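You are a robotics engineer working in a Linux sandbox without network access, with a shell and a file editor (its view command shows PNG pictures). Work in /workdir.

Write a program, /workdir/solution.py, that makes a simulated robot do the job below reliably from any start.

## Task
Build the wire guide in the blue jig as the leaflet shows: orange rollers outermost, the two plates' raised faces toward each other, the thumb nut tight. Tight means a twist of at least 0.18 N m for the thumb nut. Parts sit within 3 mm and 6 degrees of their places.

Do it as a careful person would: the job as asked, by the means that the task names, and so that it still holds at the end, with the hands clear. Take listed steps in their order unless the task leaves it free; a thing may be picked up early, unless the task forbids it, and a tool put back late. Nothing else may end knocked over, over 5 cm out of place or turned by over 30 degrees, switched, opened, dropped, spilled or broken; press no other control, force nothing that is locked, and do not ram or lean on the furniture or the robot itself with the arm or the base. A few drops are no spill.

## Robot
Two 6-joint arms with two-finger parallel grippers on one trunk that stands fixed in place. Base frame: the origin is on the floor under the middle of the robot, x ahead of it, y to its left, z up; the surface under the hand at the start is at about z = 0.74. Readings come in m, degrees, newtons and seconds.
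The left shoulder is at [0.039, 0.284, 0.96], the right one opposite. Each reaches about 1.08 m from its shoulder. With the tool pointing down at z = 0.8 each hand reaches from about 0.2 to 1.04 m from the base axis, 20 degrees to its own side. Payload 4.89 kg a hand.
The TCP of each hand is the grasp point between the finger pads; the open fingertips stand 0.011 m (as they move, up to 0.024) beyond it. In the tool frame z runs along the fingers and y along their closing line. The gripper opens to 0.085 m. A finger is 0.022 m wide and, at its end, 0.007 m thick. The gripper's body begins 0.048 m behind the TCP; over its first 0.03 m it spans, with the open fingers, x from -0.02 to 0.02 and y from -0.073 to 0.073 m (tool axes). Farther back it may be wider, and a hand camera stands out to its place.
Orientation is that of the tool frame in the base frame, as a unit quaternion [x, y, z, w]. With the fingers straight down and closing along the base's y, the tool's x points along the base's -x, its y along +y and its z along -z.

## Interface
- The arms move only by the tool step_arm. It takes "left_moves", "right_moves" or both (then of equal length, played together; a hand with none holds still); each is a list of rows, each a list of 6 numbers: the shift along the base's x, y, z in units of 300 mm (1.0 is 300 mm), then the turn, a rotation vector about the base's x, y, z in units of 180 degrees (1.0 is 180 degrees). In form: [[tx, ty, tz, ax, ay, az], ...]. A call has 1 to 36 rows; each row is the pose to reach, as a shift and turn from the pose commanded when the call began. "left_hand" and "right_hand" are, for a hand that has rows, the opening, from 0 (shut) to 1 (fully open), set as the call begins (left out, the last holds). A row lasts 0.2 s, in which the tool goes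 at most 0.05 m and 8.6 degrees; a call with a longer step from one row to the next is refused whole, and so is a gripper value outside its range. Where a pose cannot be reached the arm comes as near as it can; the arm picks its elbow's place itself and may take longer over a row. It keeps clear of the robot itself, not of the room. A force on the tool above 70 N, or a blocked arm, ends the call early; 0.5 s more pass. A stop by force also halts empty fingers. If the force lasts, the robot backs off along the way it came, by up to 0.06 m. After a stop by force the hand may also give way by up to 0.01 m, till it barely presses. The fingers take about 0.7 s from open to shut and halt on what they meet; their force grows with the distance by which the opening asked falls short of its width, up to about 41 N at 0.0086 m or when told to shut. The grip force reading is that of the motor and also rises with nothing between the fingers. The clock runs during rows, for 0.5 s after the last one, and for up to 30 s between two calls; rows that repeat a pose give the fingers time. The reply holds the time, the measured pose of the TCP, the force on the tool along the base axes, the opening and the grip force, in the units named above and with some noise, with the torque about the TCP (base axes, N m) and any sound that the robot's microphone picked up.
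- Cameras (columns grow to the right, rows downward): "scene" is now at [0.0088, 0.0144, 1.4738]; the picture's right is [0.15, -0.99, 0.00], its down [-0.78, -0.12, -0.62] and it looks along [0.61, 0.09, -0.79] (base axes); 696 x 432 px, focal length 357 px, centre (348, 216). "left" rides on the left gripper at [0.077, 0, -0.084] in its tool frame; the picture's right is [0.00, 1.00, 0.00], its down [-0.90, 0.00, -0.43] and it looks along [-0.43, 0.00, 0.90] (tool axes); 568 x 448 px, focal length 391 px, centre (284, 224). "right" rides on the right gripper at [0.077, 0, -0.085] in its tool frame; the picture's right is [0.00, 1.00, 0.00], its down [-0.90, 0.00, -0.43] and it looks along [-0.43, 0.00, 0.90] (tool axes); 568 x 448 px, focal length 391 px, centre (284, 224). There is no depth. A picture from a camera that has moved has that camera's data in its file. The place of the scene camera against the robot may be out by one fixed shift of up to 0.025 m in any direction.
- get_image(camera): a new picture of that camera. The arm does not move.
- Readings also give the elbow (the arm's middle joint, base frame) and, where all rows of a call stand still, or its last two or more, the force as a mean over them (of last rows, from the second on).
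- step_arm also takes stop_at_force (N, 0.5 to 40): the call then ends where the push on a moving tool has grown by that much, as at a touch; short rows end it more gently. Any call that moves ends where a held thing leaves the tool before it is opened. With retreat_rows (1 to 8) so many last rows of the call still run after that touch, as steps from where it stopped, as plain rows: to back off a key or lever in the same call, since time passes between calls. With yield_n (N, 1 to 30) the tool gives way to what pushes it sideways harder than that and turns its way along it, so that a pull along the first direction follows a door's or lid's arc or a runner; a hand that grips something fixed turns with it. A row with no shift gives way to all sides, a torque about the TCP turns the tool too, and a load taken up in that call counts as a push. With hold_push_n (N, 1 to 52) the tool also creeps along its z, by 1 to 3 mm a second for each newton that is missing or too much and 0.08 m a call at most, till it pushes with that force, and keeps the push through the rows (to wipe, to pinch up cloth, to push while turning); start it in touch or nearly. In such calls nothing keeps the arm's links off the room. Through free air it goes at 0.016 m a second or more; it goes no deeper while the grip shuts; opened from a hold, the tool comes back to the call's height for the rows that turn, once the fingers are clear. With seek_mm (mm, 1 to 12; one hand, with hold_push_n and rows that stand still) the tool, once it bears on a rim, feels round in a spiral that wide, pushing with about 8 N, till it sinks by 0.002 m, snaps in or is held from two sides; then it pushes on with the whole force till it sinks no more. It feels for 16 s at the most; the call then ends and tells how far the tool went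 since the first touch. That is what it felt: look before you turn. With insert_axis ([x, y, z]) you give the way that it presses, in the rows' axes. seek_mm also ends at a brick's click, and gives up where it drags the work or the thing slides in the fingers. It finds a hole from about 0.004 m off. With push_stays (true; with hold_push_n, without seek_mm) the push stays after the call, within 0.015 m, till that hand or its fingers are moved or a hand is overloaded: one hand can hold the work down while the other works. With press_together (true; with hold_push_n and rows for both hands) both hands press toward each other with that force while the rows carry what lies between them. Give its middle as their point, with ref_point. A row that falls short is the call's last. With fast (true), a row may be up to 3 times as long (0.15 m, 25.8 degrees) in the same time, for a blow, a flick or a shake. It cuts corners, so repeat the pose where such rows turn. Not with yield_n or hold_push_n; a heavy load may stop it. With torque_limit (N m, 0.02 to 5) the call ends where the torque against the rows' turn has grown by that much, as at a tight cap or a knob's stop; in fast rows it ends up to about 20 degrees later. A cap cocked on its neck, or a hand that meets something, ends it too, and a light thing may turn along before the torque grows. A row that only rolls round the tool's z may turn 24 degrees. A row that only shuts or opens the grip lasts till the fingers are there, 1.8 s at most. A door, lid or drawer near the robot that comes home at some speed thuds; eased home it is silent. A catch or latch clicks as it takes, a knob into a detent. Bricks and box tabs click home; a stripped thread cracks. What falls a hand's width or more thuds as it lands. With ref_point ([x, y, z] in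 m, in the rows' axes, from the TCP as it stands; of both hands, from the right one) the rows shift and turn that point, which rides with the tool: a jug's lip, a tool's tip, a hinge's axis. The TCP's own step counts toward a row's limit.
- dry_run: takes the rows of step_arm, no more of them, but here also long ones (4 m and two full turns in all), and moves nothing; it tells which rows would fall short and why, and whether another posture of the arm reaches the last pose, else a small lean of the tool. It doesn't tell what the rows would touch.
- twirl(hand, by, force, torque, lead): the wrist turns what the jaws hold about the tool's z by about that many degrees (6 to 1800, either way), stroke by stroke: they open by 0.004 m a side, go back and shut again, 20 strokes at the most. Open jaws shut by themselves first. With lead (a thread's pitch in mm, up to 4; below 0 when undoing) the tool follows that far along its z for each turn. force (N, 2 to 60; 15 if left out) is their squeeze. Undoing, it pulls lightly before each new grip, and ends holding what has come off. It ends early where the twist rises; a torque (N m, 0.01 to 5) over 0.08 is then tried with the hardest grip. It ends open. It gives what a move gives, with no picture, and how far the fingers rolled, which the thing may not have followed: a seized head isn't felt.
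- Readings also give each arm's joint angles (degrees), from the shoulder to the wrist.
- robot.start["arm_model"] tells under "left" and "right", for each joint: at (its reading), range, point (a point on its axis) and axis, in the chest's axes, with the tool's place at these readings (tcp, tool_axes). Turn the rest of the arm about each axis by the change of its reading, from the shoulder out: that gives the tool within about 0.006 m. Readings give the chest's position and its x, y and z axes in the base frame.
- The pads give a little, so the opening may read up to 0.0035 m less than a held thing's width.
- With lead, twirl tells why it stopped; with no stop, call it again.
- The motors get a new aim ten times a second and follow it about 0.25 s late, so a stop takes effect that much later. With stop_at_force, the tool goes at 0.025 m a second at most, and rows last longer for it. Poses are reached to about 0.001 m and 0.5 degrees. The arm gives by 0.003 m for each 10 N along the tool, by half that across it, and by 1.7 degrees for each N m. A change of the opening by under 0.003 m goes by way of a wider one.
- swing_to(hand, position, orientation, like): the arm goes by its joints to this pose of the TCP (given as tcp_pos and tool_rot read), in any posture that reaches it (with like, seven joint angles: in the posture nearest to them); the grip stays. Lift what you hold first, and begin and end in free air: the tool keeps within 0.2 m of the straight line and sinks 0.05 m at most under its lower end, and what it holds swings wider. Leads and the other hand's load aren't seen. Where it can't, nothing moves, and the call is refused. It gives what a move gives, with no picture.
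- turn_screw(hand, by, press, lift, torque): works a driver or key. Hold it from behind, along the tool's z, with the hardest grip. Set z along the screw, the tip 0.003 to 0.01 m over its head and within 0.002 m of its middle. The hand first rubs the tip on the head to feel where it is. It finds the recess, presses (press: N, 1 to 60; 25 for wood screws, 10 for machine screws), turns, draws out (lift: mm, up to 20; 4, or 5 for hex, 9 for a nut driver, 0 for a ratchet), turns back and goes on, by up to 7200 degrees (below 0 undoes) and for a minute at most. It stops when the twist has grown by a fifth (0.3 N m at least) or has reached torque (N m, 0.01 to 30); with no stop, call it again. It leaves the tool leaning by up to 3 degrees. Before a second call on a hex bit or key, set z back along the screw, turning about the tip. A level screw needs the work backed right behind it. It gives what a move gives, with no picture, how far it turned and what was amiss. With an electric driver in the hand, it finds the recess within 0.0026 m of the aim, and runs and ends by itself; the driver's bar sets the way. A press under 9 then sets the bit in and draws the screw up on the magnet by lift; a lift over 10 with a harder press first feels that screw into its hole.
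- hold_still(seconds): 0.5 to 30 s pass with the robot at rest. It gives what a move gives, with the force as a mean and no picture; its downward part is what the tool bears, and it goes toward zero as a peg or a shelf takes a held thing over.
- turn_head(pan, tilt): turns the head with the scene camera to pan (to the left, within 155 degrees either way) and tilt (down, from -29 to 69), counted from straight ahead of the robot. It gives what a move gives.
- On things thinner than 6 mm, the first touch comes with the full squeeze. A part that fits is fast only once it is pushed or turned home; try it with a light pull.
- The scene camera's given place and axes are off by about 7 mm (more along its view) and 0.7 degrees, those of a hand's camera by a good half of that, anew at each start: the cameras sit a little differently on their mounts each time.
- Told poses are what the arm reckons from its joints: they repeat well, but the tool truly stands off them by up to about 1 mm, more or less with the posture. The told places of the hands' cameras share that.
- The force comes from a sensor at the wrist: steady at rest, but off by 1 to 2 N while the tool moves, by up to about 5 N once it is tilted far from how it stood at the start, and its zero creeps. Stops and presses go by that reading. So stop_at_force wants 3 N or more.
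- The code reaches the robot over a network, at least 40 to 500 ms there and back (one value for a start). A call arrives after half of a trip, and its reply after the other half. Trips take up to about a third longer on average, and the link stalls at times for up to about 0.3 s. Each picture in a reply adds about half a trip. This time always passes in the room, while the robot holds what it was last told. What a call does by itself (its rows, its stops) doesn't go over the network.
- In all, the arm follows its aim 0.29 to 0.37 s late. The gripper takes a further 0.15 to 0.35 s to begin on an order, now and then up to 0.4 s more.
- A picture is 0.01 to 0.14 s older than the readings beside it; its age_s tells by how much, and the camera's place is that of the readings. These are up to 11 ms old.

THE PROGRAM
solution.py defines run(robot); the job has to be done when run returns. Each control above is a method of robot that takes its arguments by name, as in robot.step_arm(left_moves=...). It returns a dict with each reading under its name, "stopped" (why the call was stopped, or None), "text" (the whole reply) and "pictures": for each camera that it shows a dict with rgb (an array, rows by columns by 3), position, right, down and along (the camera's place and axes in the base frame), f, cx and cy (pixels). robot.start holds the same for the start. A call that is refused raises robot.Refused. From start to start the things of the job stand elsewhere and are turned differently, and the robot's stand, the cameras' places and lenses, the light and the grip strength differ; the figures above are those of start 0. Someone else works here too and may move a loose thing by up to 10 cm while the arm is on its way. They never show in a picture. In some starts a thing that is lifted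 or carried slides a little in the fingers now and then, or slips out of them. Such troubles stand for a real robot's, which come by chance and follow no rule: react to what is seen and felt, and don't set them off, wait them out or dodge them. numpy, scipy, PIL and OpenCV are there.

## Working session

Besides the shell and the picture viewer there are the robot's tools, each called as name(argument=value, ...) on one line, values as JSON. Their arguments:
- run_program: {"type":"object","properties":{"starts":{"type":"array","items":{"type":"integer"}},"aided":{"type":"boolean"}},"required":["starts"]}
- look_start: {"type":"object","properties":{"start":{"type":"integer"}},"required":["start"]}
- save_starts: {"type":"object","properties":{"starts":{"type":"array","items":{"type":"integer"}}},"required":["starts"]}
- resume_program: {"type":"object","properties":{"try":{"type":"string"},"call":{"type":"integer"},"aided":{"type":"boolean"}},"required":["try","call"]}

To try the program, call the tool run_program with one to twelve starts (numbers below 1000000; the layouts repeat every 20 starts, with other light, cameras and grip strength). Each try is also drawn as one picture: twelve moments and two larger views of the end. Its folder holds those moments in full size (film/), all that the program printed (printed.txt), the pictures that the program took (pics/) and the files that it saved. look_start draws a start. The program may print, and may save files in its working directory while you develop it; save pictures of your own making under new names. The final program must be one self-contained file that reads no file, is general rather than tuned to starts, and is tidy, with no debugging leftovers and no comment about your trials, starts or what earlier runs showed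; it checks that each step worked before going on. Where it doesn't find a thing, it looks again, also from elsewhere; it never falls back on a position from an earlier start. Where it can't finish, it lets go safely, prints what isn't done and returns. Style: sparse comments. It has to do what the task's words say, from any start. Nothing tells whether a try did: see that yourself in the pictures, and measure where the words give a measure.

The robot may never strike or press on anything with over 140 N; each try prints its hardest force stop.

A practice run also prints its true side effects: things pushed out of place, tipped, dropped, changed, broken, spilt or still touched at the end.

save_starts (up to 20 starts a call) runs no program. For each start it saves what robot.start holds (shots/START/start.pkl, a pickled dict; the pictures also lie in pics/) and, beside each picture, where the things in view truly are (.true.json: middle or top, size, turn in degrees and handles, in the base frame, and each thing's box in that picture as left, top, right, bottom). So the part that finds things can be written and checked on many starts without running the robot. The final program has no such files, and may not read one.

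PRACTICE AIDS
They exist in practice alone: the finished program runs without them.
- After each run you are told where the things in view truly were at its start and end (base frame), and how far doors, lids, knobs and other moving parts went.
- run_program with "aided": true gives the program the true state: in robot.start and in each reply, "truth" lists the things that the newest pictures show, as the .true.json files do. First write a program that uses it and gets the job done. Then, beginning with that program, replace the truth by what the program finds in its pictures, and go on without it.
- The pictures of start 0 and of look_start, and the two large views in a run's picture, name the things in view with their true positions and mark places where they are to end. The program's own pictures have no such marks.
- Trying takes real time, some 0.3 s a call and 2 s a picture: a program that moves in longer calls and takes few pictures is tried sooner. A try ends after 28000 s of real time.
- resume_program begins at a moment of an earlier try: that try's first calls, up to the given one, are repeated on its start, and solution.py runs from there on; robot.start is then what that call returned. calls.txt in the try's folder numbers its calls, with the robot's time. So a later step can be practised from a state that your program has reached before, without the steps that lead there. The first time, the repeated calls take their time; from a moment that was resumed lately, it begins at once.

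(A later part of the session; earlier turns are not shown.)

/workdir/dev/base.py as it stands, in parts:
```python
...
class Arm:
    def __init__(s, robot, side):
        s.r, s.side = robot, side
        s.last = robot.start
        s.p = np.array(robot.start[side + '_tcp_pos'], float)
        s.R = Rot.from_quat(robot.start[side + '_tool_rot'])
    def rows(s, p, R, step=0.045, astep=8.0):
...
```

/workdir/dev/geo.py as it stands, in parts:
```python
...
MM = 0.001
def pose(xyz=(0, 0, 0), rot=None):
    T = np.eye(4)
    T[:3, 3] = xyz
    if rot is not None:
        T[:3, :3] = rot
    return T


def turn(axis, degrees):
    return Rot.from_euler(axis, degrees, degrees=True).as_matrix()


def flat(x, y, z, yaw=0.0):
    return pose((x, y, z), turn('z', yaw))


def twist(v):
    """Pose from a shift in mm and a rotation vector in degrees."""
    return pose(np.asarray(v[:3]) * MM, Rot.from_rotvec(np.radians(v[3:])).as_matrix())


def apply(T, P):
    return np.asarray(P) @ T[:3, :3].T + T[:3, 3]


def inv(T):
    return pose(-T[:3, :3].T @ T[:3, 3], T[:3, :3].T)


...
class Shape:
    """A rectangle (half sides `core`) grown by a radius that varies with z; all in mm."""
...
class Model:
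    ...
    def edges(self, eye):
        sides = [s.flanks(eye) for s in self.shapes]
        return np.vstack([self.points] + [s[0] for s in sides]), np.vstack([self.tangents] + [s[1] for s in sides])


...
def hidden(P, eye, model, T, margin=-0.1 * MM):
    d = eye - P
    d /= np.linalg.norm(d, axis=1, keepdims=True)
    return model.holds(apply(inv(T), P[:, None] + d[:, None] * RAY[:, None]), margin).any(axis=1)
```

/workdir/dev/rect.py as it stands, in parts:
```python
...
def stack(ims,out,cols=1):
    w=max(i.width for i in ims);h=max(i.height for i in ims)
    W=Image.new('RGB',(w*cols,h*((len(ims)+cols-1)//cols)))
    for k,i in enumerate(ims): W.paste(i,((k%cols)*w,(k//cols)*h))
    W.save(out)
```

View /workdir/tmp/a.png

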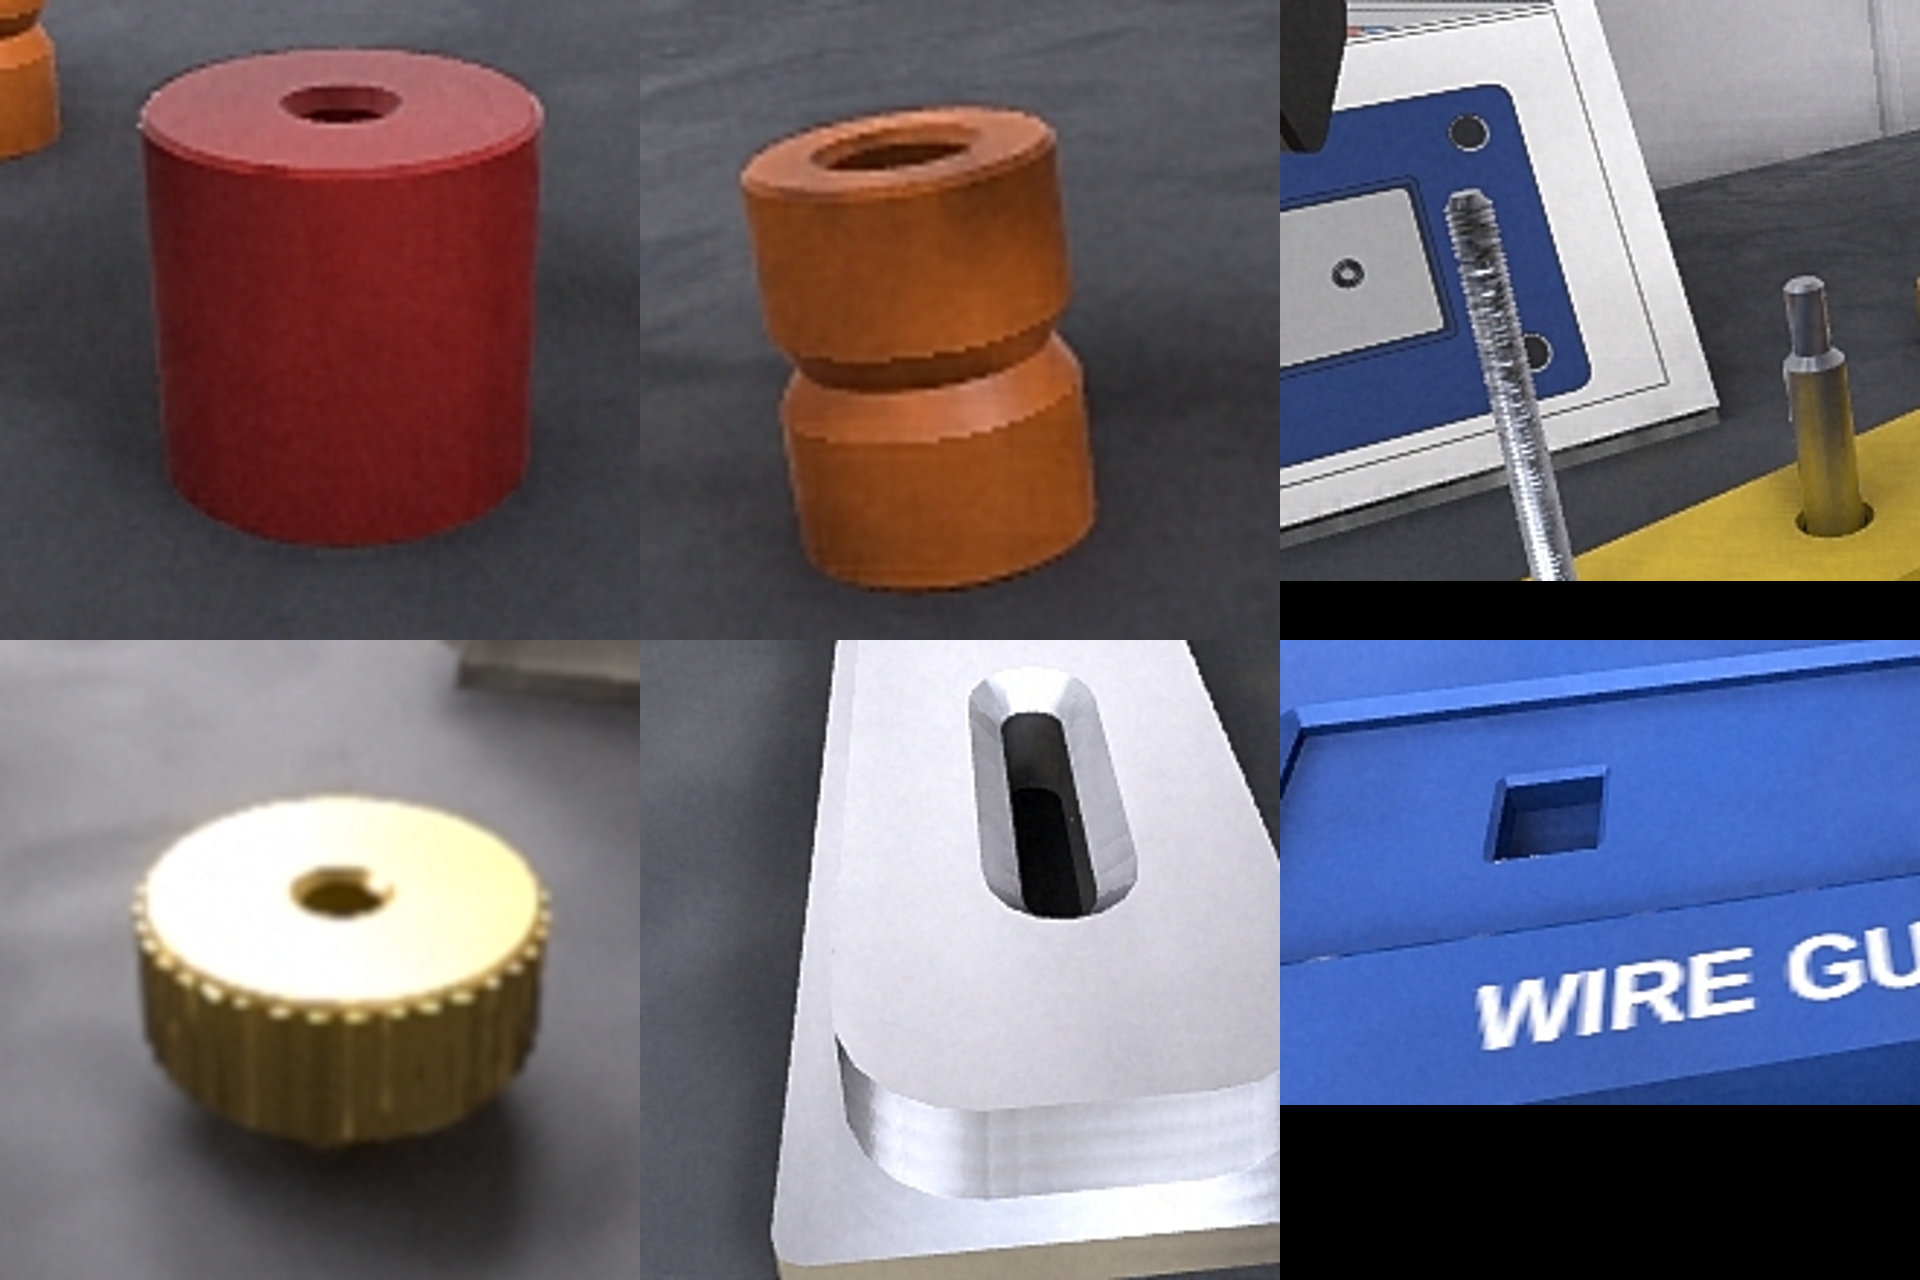

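```bash
cd /workdir; cat > dev/view.py <<'EOF'


class View:
    """A picture with its camera's pose; `mount` corrects the told pose."""

    def __init__(self, picture, mount=np.eye(4)):
        self.rgb = np.ascontiguousarray(picture['rgb'])
        self.soft = cv2.GaussianBlur(self.rgb.astype(np.float32), (0, 0), 0.7)
        u, _, vt = np.linalg.svd(np.c_[picture['right'], picture['down'], picture['along']])
        self.told = pose(picture['position'], u @ vt)
        self.T = self.told @ mount
        self.f = picture['f']
        self.centre = np.array([picture['cx'], picture['cy']]) - 0.5
        self.blockers = []

    @property
    def eye(self):
        return self.T[:3, 3]

    def project(self, P, T=None):
        Q = apply(inv(self.T if T is None else T), P)
        return self.centre + self.f * Q[..., :2] / np.maximum(Q[..., 2:], 1e-3)

    def on_plane(self, uv, z):
        d = np.concatenate([(np.asarray(uv, float) - self.centre) / self.f, np.ones(np.shape(uv)[:-1] + (1,))], -1)
        d = d @ self.T[:3, :3].T
        return self.eye + d * (z - self.eye[2]) / np.minimum(d[..., 2:], -1e-3)

    def framed(self, uv, border=4):
        return np.all((uv > border) & (uv < np.array(self.rgb.shape[1::-1]) - 1 - border), axis=-1)

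    def sample(self, image, uv):
        uv = uv.astype(np.float32)
        return cv2.remap(image, uv[..., 0], uv[..., 1], cv2.INTER_LINEAR, borderMode=cv2.BORDER_REPLICATE)

    def find_edges(self, P, tangents, reach):
        """For each model point: the picture's normal, the nearest strong edge along it and its strength."""
        uv = self.project(P)
        t = self.project(P + 1e-4 * tangents) - uv
        t /= np.linalg.norm(t, axis=1, keepdims=True) + 1e-9
        n = np.c_[-t[:, 1], t[:, 0]]
        s = np.arange(-reach - 1, reach + 1.01, 0.5)
        line = uv[:, None] + n[:, None] * s[:, None]
        profile = sum(self.sample(self.soft, line + k * t[:, None]) for k in (-1, 0, 1)) / 3
        g = np.linalg.norm(profile[:, 2:] - profile[:, :-2], axis=2)
        left, mid, right, s = g[:, :-2], g[:, 1:-1], g[:, 2:], s[2:-2]
        rank = np.where((mid >= left) & (mid > right), np.sqrt(mid) * np.exp(-0.5 * (s / (0.8 * reach)) ** 2), 0)
        i, k = np.arange(len(P)), rank.argmax(axis=1)
        a, b, c = left[i, k], mid[i, k], right[i, k]
        shift = s[k] + 0.25 * np.clip((c - a) / np.maximum(2 * b - a - c, 1e-6), -1, 1)
        return n, uv + n * shift[:, None], np.where(rank[i, k] > 0, b, 0)
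EOF
cat > dev/dims.py <<'EOF'
import pickle,sys
from PIL import Image, ImageDraw
exec(open('/workdir/dev/geo.py').read()); exec(open('/workdir/dev/view.py').read())
def fingers(op):
    h=op/MM/2; tip=11+13*(1-(op/0.085)**2)
    return Model(*[Shape([(-60,0.1),(tip,0.1)],at=(0,s*(h+4)),core=(11,4),rims=[]) for s in(-1,1)],
                 *[Shape([(-60,.1),(tip-35,.1),(tip-12,0.1)],at=(0,s*(h+16)),core=(14,16),rims=[]) for s in(-1,1)])
def load(D,idx,side='left'):
    V=[]
    for i in idx:
        t,r,p=D[i]; v=View(p); v.tool=pose(r[side+'_tcp_pos'],Rot.from_quat(r[side+'_tool_rot']).as_matrix()); v.op=r[side+'_opening']; V.append(v)
    return V
MK=['mx','my','mz','ma','mb','mc']
def bundle(V,build,q,free,reaches=(8,6,4,3,2,2,1.5,1.5),verbose=True,fing=True):
    q=dict(q)
    def geom(q,v,eye):
        items=build(q,v); P=[];Tn=[]
        for m,T in items:
            p,t=m.edges(apply(inv(T),eye)); P.append(apply(T,p)); Tn.append(t@T[:3,:3].T)
        return np.vstack(P),np.vstack(Tn),items
    for reach in reaches:
        A=[];b=[];W=[];per=[]
        for v in V:
            v.T=v.told@twist([q[k] for k in MK])
            P,Tn,items=geom(q,v,v.eye)
            ok=v.framed(v.project(P))
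            for m,T in items: ok&=~hidden(P,v.eye,m,T)
            if fing: ok&=~hidden(v.eye+(P-v.eye)*np.minimum(1,0.15/np.linalg.norm(P-v.eye,axis=1))[:,None],v.eye,fingers(v.op),v.tool,4*MM if fing is True else fing)
            n,tg,st=v.find_edges(P[ok],Tn[ok],reach)
            r0=((v.project(P[ok])-tg)*n).sum(1)
            J=[]
            for k in free:
                q2=dict(q); q2[k]+=1e-4
                P2=P if k in MK else geom(q2,v,v.eye)[0]
                if P2.shape!=P.shape: q2[k]-=2e-4; P2=geom(q2,v,v.eye)[0]; sg=-1
                else: sg=1
                if P2.shape!=P.shape: J.append(0*r0); continue
                J.append(sg*(((v.project(P2[ok],v.told@twist([q2[k] for k in MK]))-tg)*n).sum(1)-r0)/1e-4)
            w=np.clip((st-4)/16,0,1)/(1+(r0/(0.35*reach))**2)
            A.append(np.array(J).T);b.append(r0);W.append(w)
            v.dbg=(v.project(P[ok]),tg,w); per.append(np.sqrt((w*r0**2).sum()/w.sum()))
        A=np.vstack(A);b=np.concatenate(b);W=np.concatenate(W)
        H=A.T@(A*W[:,None])+np.eye(len(free))*0.5
        d=-np.linalg.solve(H,A.T@(W*b))
        for k,x in zip(free,d): q[k]+=x
    if verbose:
        print('rms',np.round(per,2)); sd=np.sqrt(np.diag(np.linalg.inv(H)))*0.5
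        print(', '.join(f'{k}={q[k]:.2f}({s:.2f})' for k,s in zip(free,sd)))
    return q
def show(V,out,cols=2,size=900):
    ims=[]
    for v in V:
        uv,tg,w=v.dbg; lo=np.maximum(uv.min(0)-15,0).astype(int); hi=(uv.max(0)+15).astype(int)
        im=Image.fromarray(v.rgb).crop((*lo,*hi)); k=size/max(im.size); im=im.resize((int(im.width*k),int(im.height*k)),Image.BICUBIC); d=ImageDraw.Draw(im)
        for p,x in zip((uv-lo+0.5)*k,w): d.ellipse([p[0]-1,p[1]-1,p[0]+1,p[1]+1],fill=(0,255,0) if x>0.3 else (255,0,0))
        ims.append(im.rotate(180))
    w=max(i.width for i in ims);h=max(i.height for i in ims)
    Wd=Image.new('RGB',(w*cols,h*((len(ims)+cols-1)//cols)))
    for k,i in enumerate(ims): Wd.paste(i,((k%cols)*w,(k//cols)*h))
    Wd.save(out)
EOF
cat > tmp/t.py <<'EOF'
exec(open('dev/dims.py').read())
D=pickle.load(open('runs/003_start0/data0.pkl','rb'))
V=load(D,range(11))
def jig0(q,v):
    return [(Model(Shape([(-q['H'],q['rc']),(0,q['rc'])],core=(q['L']-q['rc'],q['W']-q['rc']))),flat(q['x']*MM,q['y']*MM,q['z']*MM,q['yaw']))]
q=dict(mx=0,my=0,mz=0,ma=0,mb=0,mc=0,x=660.5,y=130.5,z=758,yaw=-90,H=18,L=105,W=42,rc=6)
q=bundle(V,jig0,q,MK[:2]+['x','y'],(14,12,10,8))
q=bundle(V,jig0,q,MK+['x','y','z','yaw','H','L','W','rc'])
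def jig(q,v):
    return [(Model(Shape([(-q['H'],q['rc']),(0,q['rc'])],core=(q['L']-q['rc'],q['W']-q['rc'])),
      Shape([(-q['d'],0.3),(-q['ch'],0.3),(0,q['cw'])],core=(q['rl'],q['rw']),cut=True),
      Shape([(-q['pd'],0.3),(-q['d']-1,0.3),(-q['d'],q['pc'])],at=(q['px'],0),core=(q['pw'],q['pw']),cut=True),
      *[Shape([(0,q['sr']),(q['sh'],q['sr'])],at=(a*q['sx'],b*q['sy'])) for a in(-1,1) for b in (-1,1)]
      ),flat(q['x']*MM,q['y']*MM,q['z']*MM,q['yaw']))]
q.update(d=4,ch=2,cw=2.3,rl=74,rw=19,pd=9,pc=1.2,px=-40.5,pw=6.1,sr=5,sh=3,sx=93,sy=30)
q=bundle(V,jig,q,list(q),(3,3,2,2,2,1.5,1.5,1.5))
pickle.dump(q,open('tmp/q.pkl','wb'))
show([V[i] for i in(0,2,5,10)],'tmp/a.png')
EOF
time python3 tmp/t.py
```

```text
rms [0.7  0.52 0.41 0.99 0.75 1.44 0.85 0.32 1.4  0.45 1.66]
mx=-2.68(0.01), my=-0.02(0.01), x=660.03(0.01), y=129.25(0.01)
rms [0.19 0.35 0.28 0.18 0.1  0.19 0.21 0.37 0.33 0.18 0.19]
mx=-2.74(0.05), my=1.37(0.07), mz=-2.06(0.14), ma=0.07(0.01), mb=0.02(0.02), mc=0.19(0.02), x=660.19(0.01), y=129.34(0.02), z=760.34(0.08), yaw=-90.09(0.02), H=19.83(0.06), L=104.85(0.11), W=41.99(0.05), rc=5.71(0.12)
rms [0.25 0.34 0.37 0.25 0.27 0.31 0.26 0.36 0.39 0.28 0.3 ]
mx=-2.78(0.03), my=1.27(0.04), mz=-1.85(0.08), ma=0.05(0.01), mb=0.04(0.01), mc=0.12(0.01), x=660.15(0.00), y=129.38(0.01), z=760.29(0.05), yaw=-90.02(0.01), H=19.72(0.06), L=104.77(0.07), W=41.95(0.03), rc=5.69(0.12), d=4.08(0.02), ch=2.17(0.02), cw=2.25(0.01), rl=73.99(0.05), rw=19.17(0.01), pd=5.37(0.06), pc=1.30(0.02), px=-40.39(0.03), pw=5.88(0.01), sr=4.83(0.01), sh=2.49(0.02), sx=91.72(0.06), sy=29.88(0.02)
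real	0m8.096s
user	0m8.756s
sys	0m0.308s
```

View /workdir/tmp/a.png

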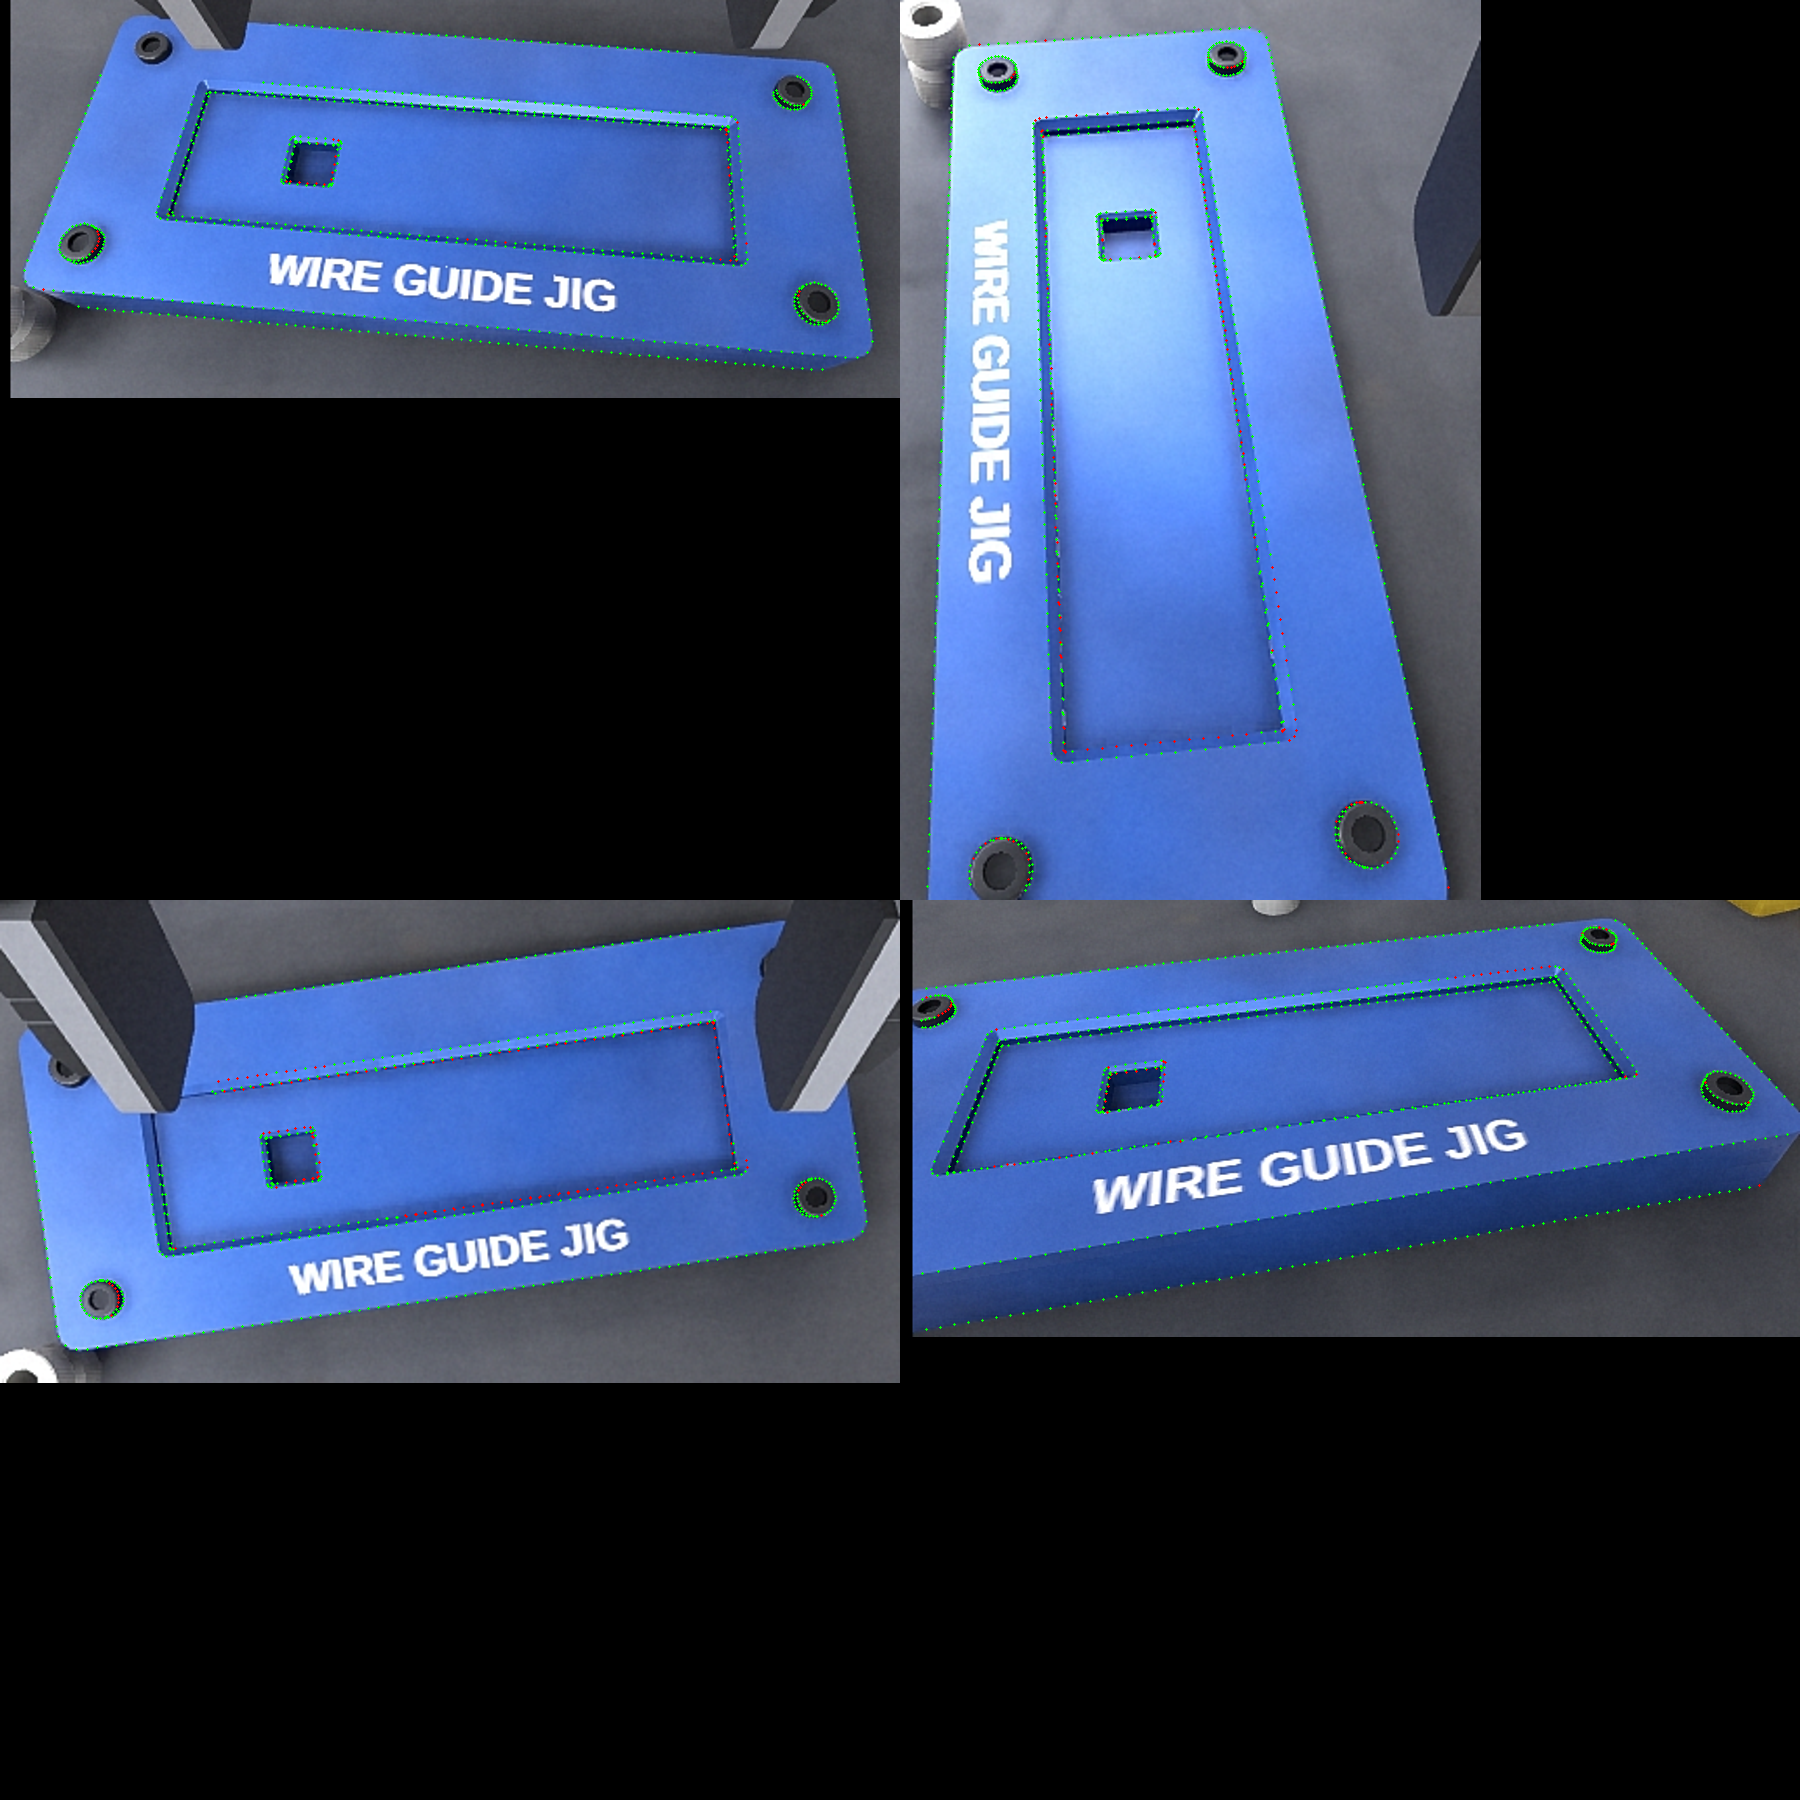

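```bash
cd /workdir; cat > tmp/t.py <<'EOF'
exec(open('dev/dims.py').read())
D=pickle.load(open('runs/003_start0/data0.pkl','rb'))
M=dict(mx=-2.74,my=1.37,mz=-2.06,ma=0.07,mb=0.02,mc=0.19)
def plate(q):
    hole=[(0,q['r0']),(0.4,q['r']),(12-q['cd'],q['r']),(12,q['r1'])]
    slot=[(0,q['s0']),(0.4,q['s']),(12-q['sd'],q['s']),(12,q['s1'])]
    return Model(Shape([(0,q['rc']),(q['t'],q['rc'])],core=(q['L']-q['rc'],q['W']-q['rc'])),
      Shape([(q['t'],q['rb']),(12,q['rb'])],core=(q['bl']-q['rb'],q['bw']-q['rb'])),
      Shape(slot,at=(q['sx'],0),core=(q['sl'],0),cut=True,rims=[1,2,3]),
      *[Shape(hole,at=(q['h%d'%i],0),cut=True,rims=[1,2,3]) for i in range(4)])
V=load(D,range(11,22))
for i,v in enumerate(V): v.up=i>=5
def build(q,v):
    if v.up: return [(plate(q),flat(q['x']*MM,q['y']*MM,q['z']*MM,q['yaw']))]
    return [(plate(q),flat(q['x2']*MM,q['y2']*MM,q['z2']*MM,q['yaw2'])@pose(rot=turn('x',180)))]
q=dict(M,x=480,y=72,z=740,yaw=-39,x2=680,y2=378,z2=752,yaw2=-86,r0=3.2,r=2.8,cd=3,r1=5.4,s0=3.2,s=2.8,sd=3,s1=5.4,rc=2,t=4,L=74,W=19,rb=10,bl=70,bw=15.5,sx=-40.5,sl=10.5,h0=-8,h1=12,h2=34,h3=55)
q=bundle(V,build,q,['x','y','z','yaw','x2','y2','z2','yaw2'],(5,4,3,2))
q=bundle(V,build,q,[k for k in q if k not in MK+['r0','s0']],(3,3,2,2,1.5,1.5,1.5))
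show([V[i] for i in(3,4,5,8,9,10)],'tmp/a.png',3,650)
V=load(D,range(22,26))
def build(q,v):
    return [(Model(Shape([(0,q['R']-.5),(.5,q['R']),(q['H']-.5,q['R']),(q['H'],q['R']-.5)],rims=[1,2]),Shape([(0,q['r']),(q['H']-q['c'],q['r']),(q['H'],q['r1'])],cut=True)),flat(q['x']*MM,q['y']*MM,q['z']*MM))]
q=dict(M,x=552,y=-173,z=740,R=13,H=26,r=2.8,r1=4,c=1.2)
q=bundle(V,build,q,['x','y','z'],(5,4,3,2)); q=bundle(V,build,q,[k for k in q if k not in MK],(3,3,2,2,1.5,1.5,1.5)); V1=V
V=load(D,range(26,30))
def build(q,v):
    return [(Model(Shape([(0,q['R']-.5),(.5,q['R']),(12-q['g'],q['R']),(12,q['gr']),(12+q['g'],q['R']),(q['H']-.5,q['R']),(q['H'],q['R']-.5)],rims=[1,2,3,4,5]),Shape([(0,q['r']),(q['H']-q['c'],q['r']),(q['H'],q['r1'])],cut=True)),flat(q['x']*MM,q['y']*MM,q['z']*MM))]
q=dict(M,x=631,y=-194,z=740,R=9,H=24,r=4.2,r1=5,c=0.8,g=2.5,gr=7)
q=bundle(V,build,q,['x','y','z'],(5,4,3,2)); q=bundle(V,build,q,[k for k in q if k not in MK],(3,3,2,2,1.5,1.5,1.5)); V2=V
show(V1+V2,'tmp/b.png',4,480)
V=load(D,range(30,37))
def build(q,v):
    T=flat(q['x']*MM,q['y']*MM,q['z']*MM,q['yaw'])
    st=Model(Shape([(0,q['rc']),(q['H'],q['rc'])],core=(q['L']-q['rc'],q['W']-q['rc'])),Shape([(12,.3),(19,.3),(20,q['pc'])],at=(-2*q['p'],0),core=(q['pw'],q['pw']),cut=True,rims=[2]),*[Shape([(4,q['hr']),(20,q['hr'])],at=(i*q['p'],0),cut=True) for i in(-1,0,1,2)])
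    pin=Model(Shape([(0,2.5),(10,2.5),(12,q['R']),(q['a'],q['R']),(q['b'],q['r']),(q['top']-.7,q['r']),(q['top'],q['r']-.7)],rims=[3,4,5]))
    bolt=Model(Shape([(0,.3),(q['hh'],.3)],core=(5.7,5.7)),Shape([(q['hh'],q['br']),(q['bt']-1,q['br']),(q['bt'],q['br']-1)],rims=[1]))
    return [(st,T),(bolt,T@flat(-2*q['p']*MM,0,0.012))]+[(pin,T@flat(i*q['p']*MM,0,0.004)) for i in(-1,0,1,2)]
q=dict(M,x=752,y=-140,z=740,yaw=-82,rc=4,H=20,L=98,W=18,p=40,pw=6.2,pc=1,hr=4.8,R=4,r=2.5,a=38,b=39.5,top=50,hh=4,br=2.5,bt=63)
q=bundle(V,build,q,['x','y','z','yaw'],(5,4,3,2)); q=bundle(V,build,q,[k for k in q if k not in MK],(3,3,2,2,1.5,1.5,1.5))
show([V[i] for i in (0,3,5,6)],'tmp/c.png',2,950)
EOF
time python3 tmp/t.py
```

```text
rms [0.57 0.42 0.57 0.4  0.4  0.32 0.58 0.44 0.41 0.27 0.44]
x=480.20(0.01), y=70.81(0.01), z=740.24(0.01), yaw=-39.48(0.01), x2=679.73(0.01), y2=377.67(0.01), z2=752.21(0.01), yaw2=-85.75(0.01)
rms [0.44 0.26 0.42 0.3  0.3  0.2  0.45 0.33 0.3  0.26 0.41]
x=480.23(0.01), y=70.80(0.01), z=740.25(0.01), yaw=-39.49(0.01), x2=679.71(0.01), y2=377.68(0.01), z2=752.24(0.01), yaw2=-85.74(0.01), r=2.57(0.01), cd=2.88(0.03), r1=5.40(0.01), s=2.73(0.01), sd=3.04(0.04), s1=5.55(0.02), rc=2.40(0.06), t=3.96(0.02), L=73.92(0.01), W=19.06(0.01), rb=9.34(0.10), bl=70.97(0.03), bw=15.59(0.01), sx=-40.35(0.03), sl=10.63(0.03), h0=-7.96(0.02), h1=11.99(0.02), h2=33.94(0.02), h3=54.92(0.02)
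rms [0.32 0.48 0.41 0.36]
x=552.07(0.02), y=-173.84(0.01), z=740.58(0.02)
rms [0.3  0.45 0.29 0.29]
x=552.03(0.02), y=-173.81(0.02), z=740.57(0.06), R=12.89(0.01), H=26.03(0.06), r=2.78(0.03), r1=4.00(0.02), c=1.28(0.06)
rms [0.35 0.46 0.3  0.39]
x=631.59(0.01), y=-195.09(0.01), z=740.39(0.02)
rms [0.36 0.32 0.29 0.24]
x=631.60(0.01), y=-195.11(0.01), z=740.45(0.03), R=9.01(0.01), H=24.00(0.03), r=4.20(0.02), r1=4.88(0.03), c=0.93(0.05), g=2.48(0.03), gr=7.44(0.07)
rms [0.57 0.53 0.48 0.49 0.55 0.5  0.54]
x=752.31(0.01), y=-140.99(0.01), z=740.47(0.01), yaw=-81.75(0.01)
rms [0.27 0.29 0.25 0.33 0.26 0.42 0.28]
x=752.25(0.01), y=-141.02(0.01), z=740.65(0.02), yaw=-81.76(0.01), rc=4.47(0.11), H=19.96(0.02), L=97.80(0.02), W=18.08(0.01), p=39.86(0.01), pw=5.94(0.14), pc=1.53(0.15), hr=5.35(0.01), R=3.90(0.01), r=2.38(0.01), a=38.86(0.03), b=40.52(0.04), top=49.73(0.04), hh=5.40(0.07), br=2.44(0.01), bt=62.53(0.05)
real	0m15.226s
user	0m16.732s
sys	0m0.120s
```

View /workdir/tmp/a.png

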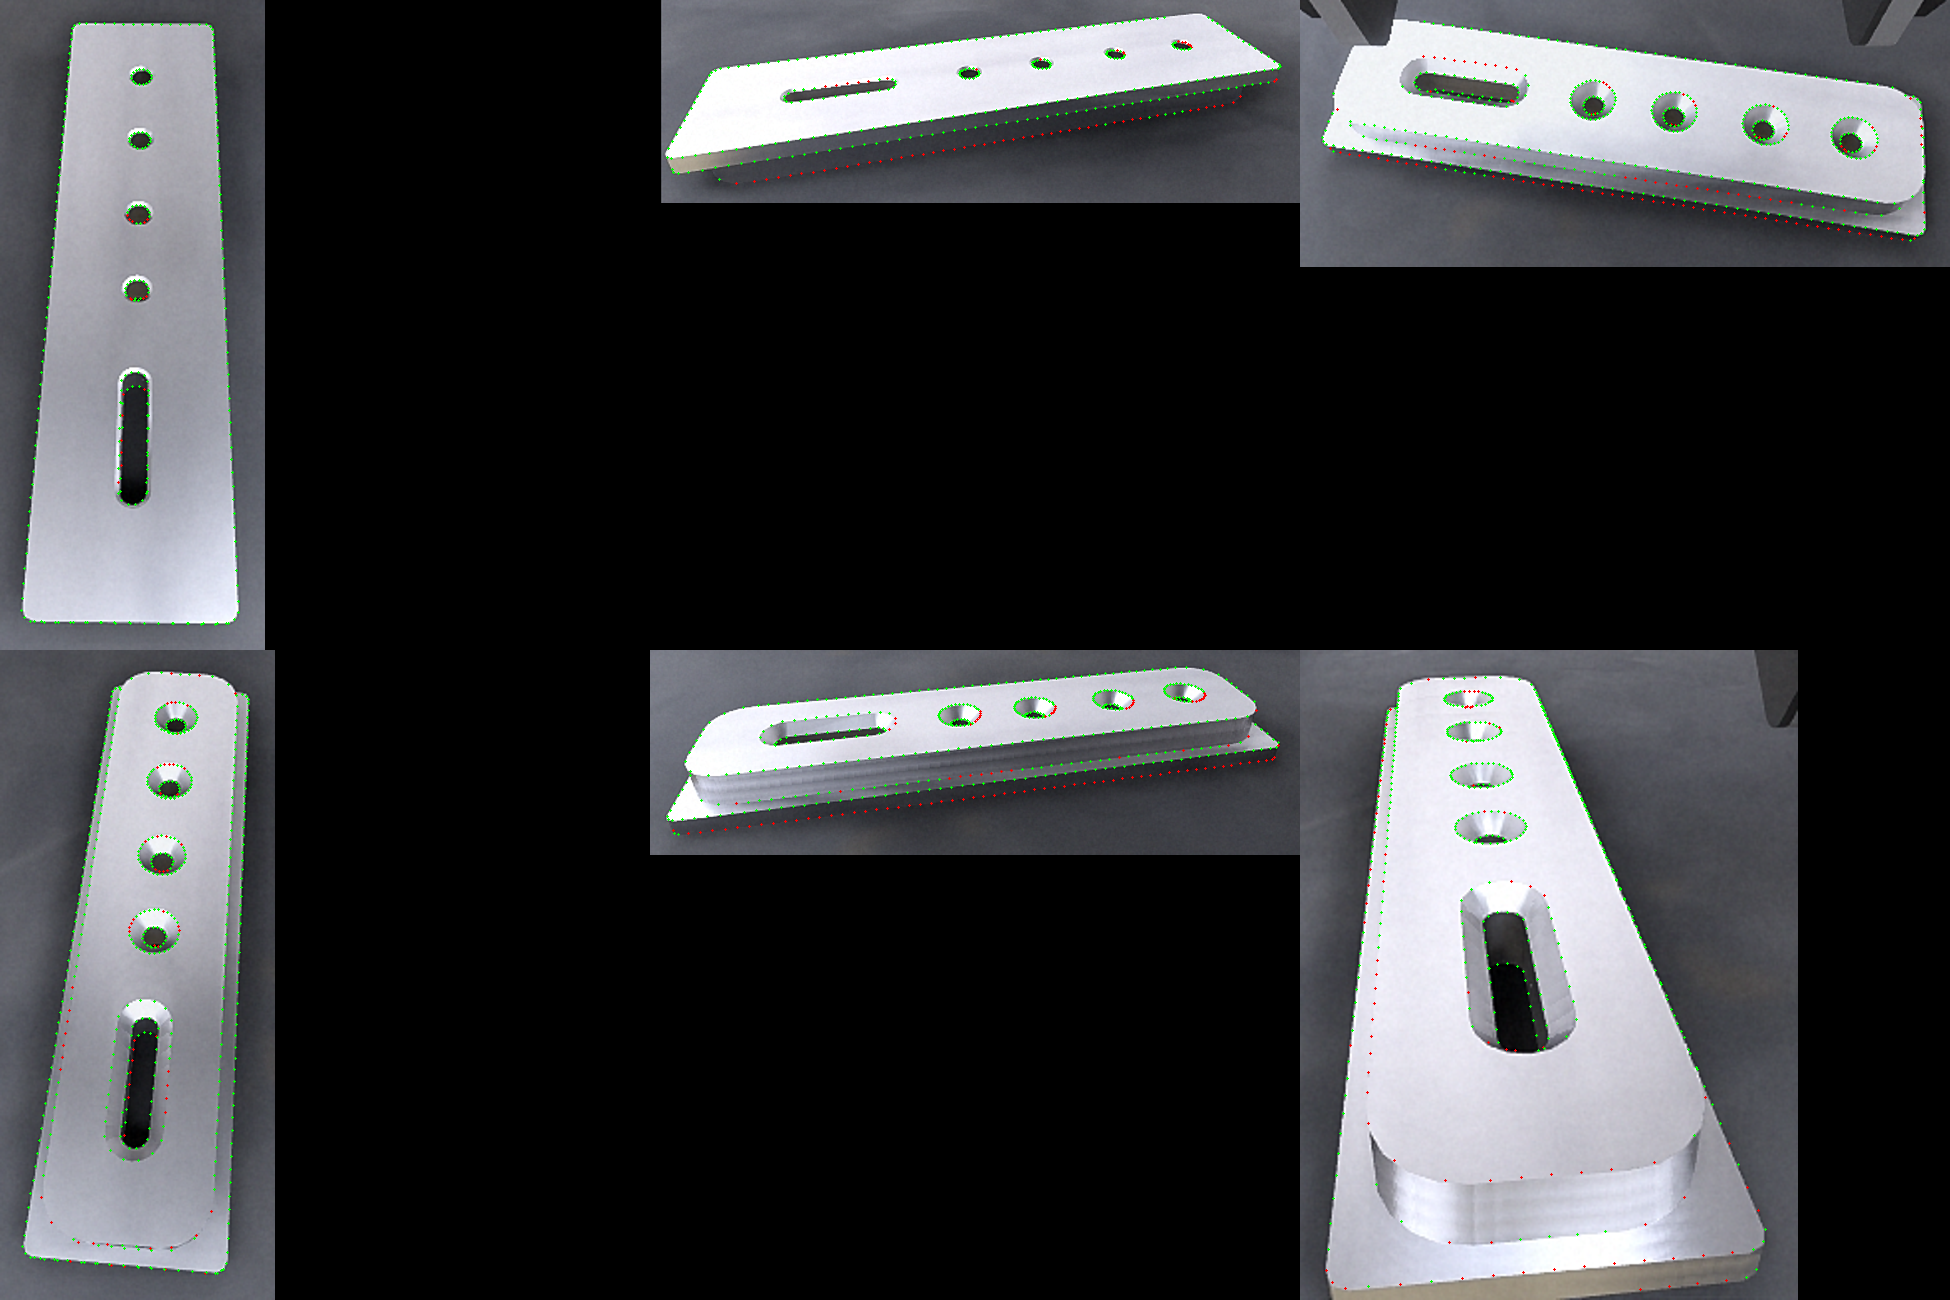

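View /workdir/tmp/c.png

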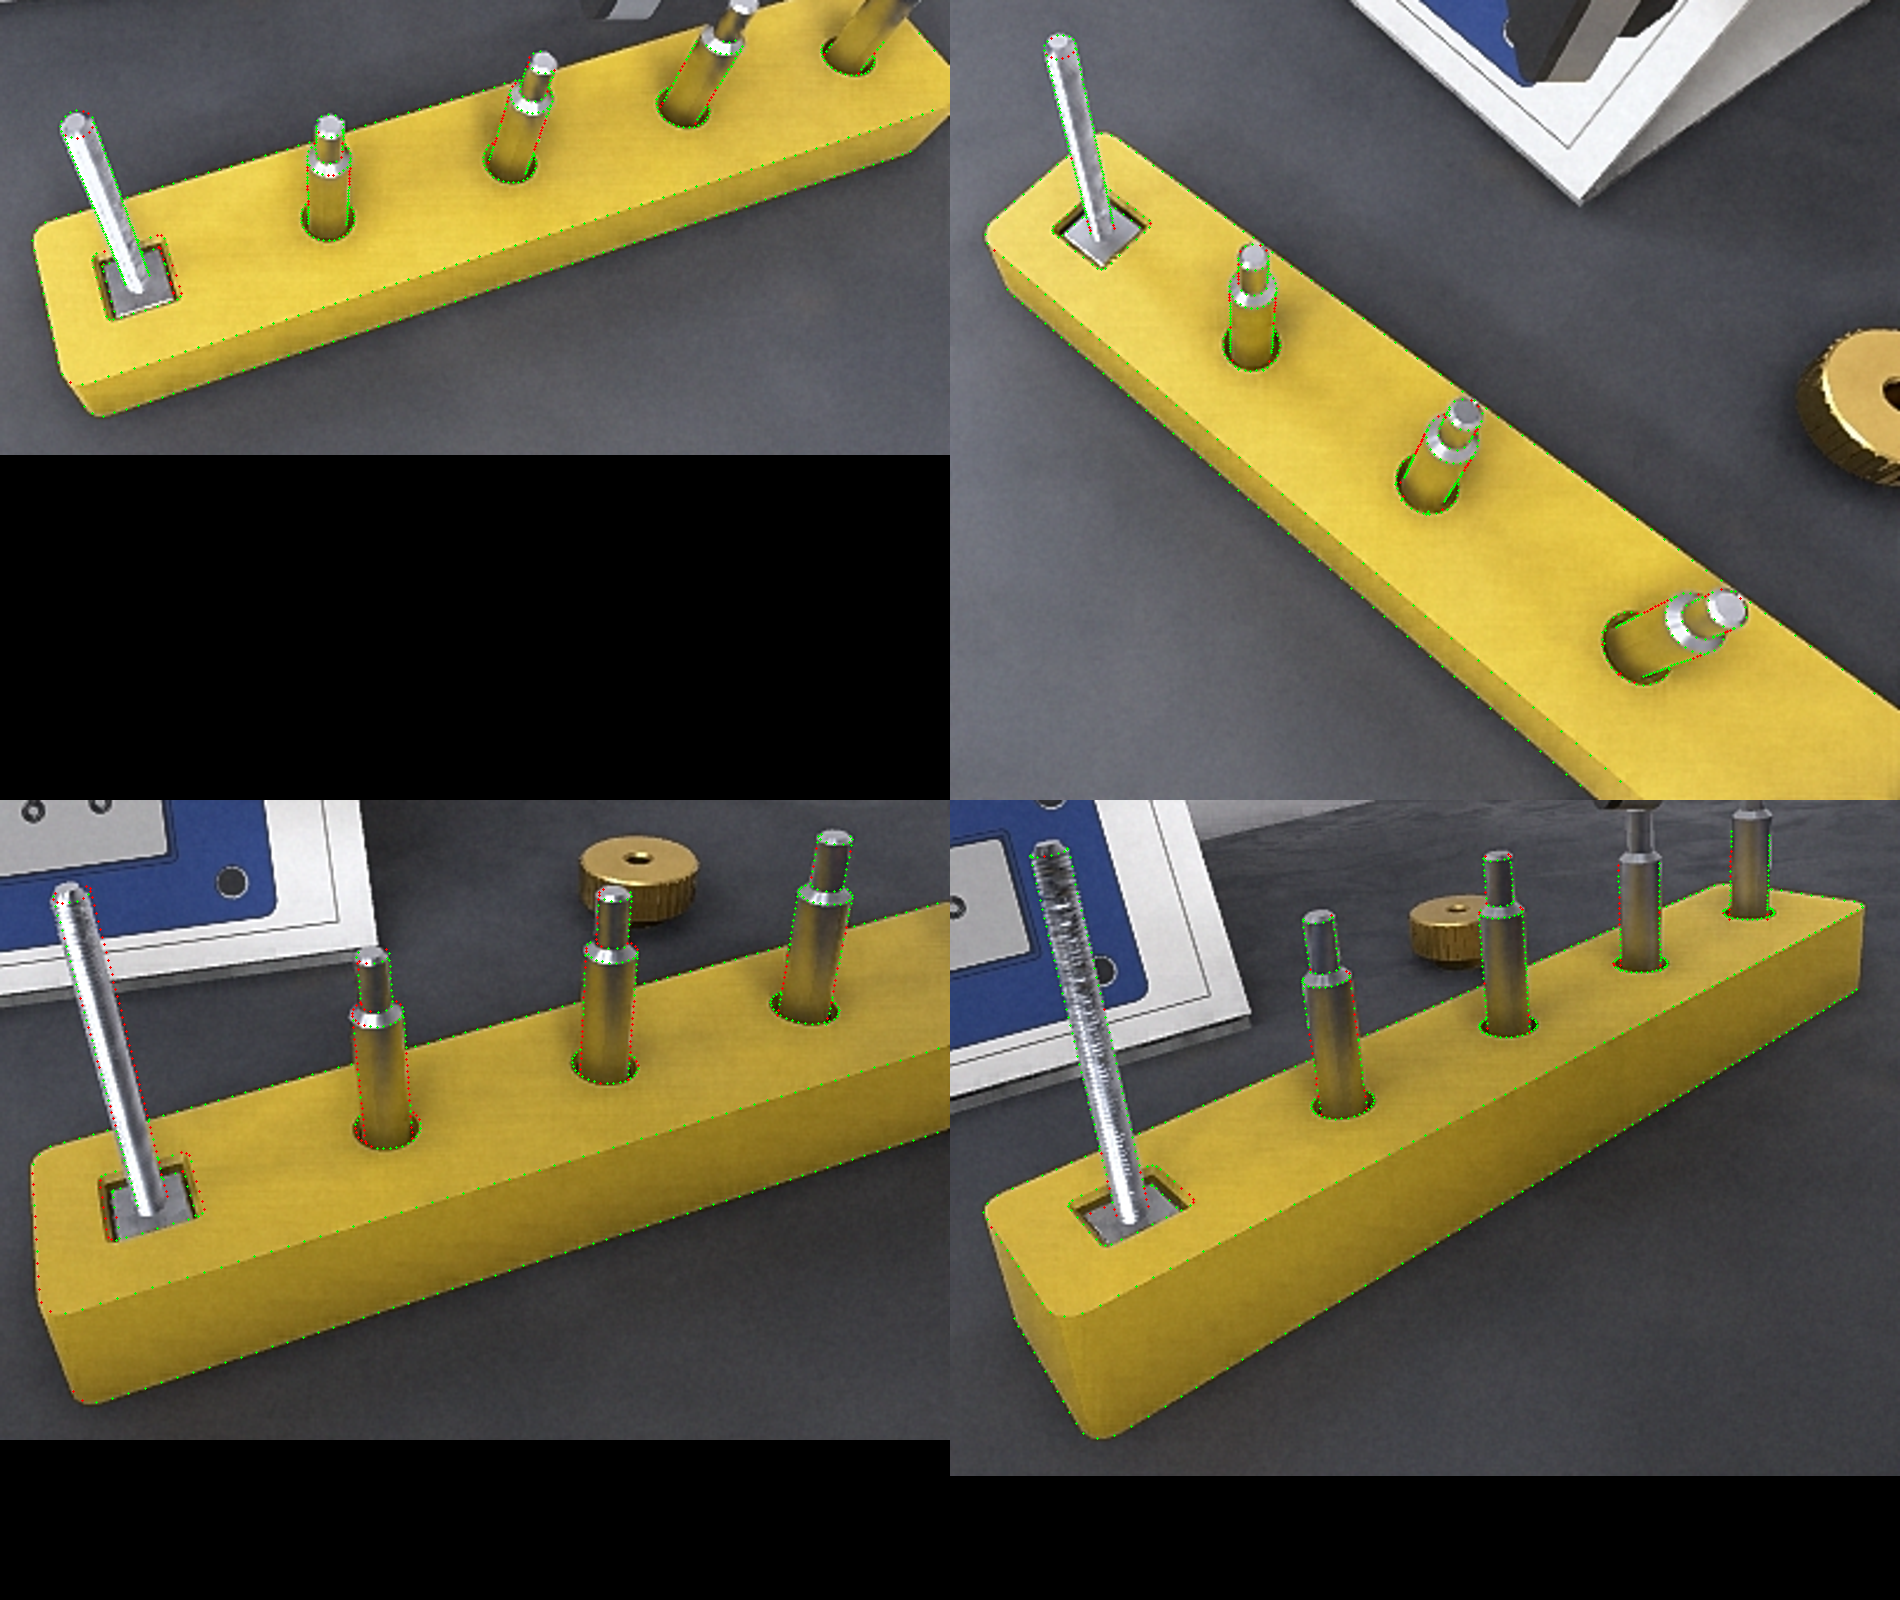

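```bash
cd /workdir; cat > tmp/t.py <<'EOF'
exec(open('dev/dims.py').read())
D=pickle.load(open('runs/003_start0/data0.pkl','rb'))
M=twist([-2.74,1.37,-2.06,0.07,0.02,0.19])
V=load(D,range(37,43))
ims=[]
for v in V:
    v.T=v.told@M
    # rectify onto the plane tool x = +11 mm
    s=6
    Y,Z=np.meshgrid((np.arange(170*s)-85*s+.5)/s,(np.arange(95*s)+.5)/s-60)
    P=apply(v.tool,np.stack([np.full(Y.shape,11.0),Y,Z],-1)*MM)
    im=v.sample(v.rgb,v.project(P)); im=(255*(im/255)**0.55).astype(np.uint8)
    im=Image.fromarray(im); d=ImageDraw.Draw(im)
    for y in range(-80,81,10): d.line([((y+85)*s,0),((y+85)*s,570)],fill=(255,255,0),width=1); d.text(((y+85)*s+2,0),str(y),fill=(255,0,0))
    for z in range(-60,31,10): d.line([(0,(z+60)*s),(1020,(z+60)*s)],fill=(255,255,0),width=1); d.text((0,(z+60)*s),str(z),fill=(255,0,0))
    d.text((500,550),str(v.op),fill=(255,0,0))
    ims.append(im)
sys.path.insert(0,'dev'); from rect import stack
stack(ims,'tmp/a.png',2)
EOF
python3 tmp/t.py
```

```text
(no output)
```

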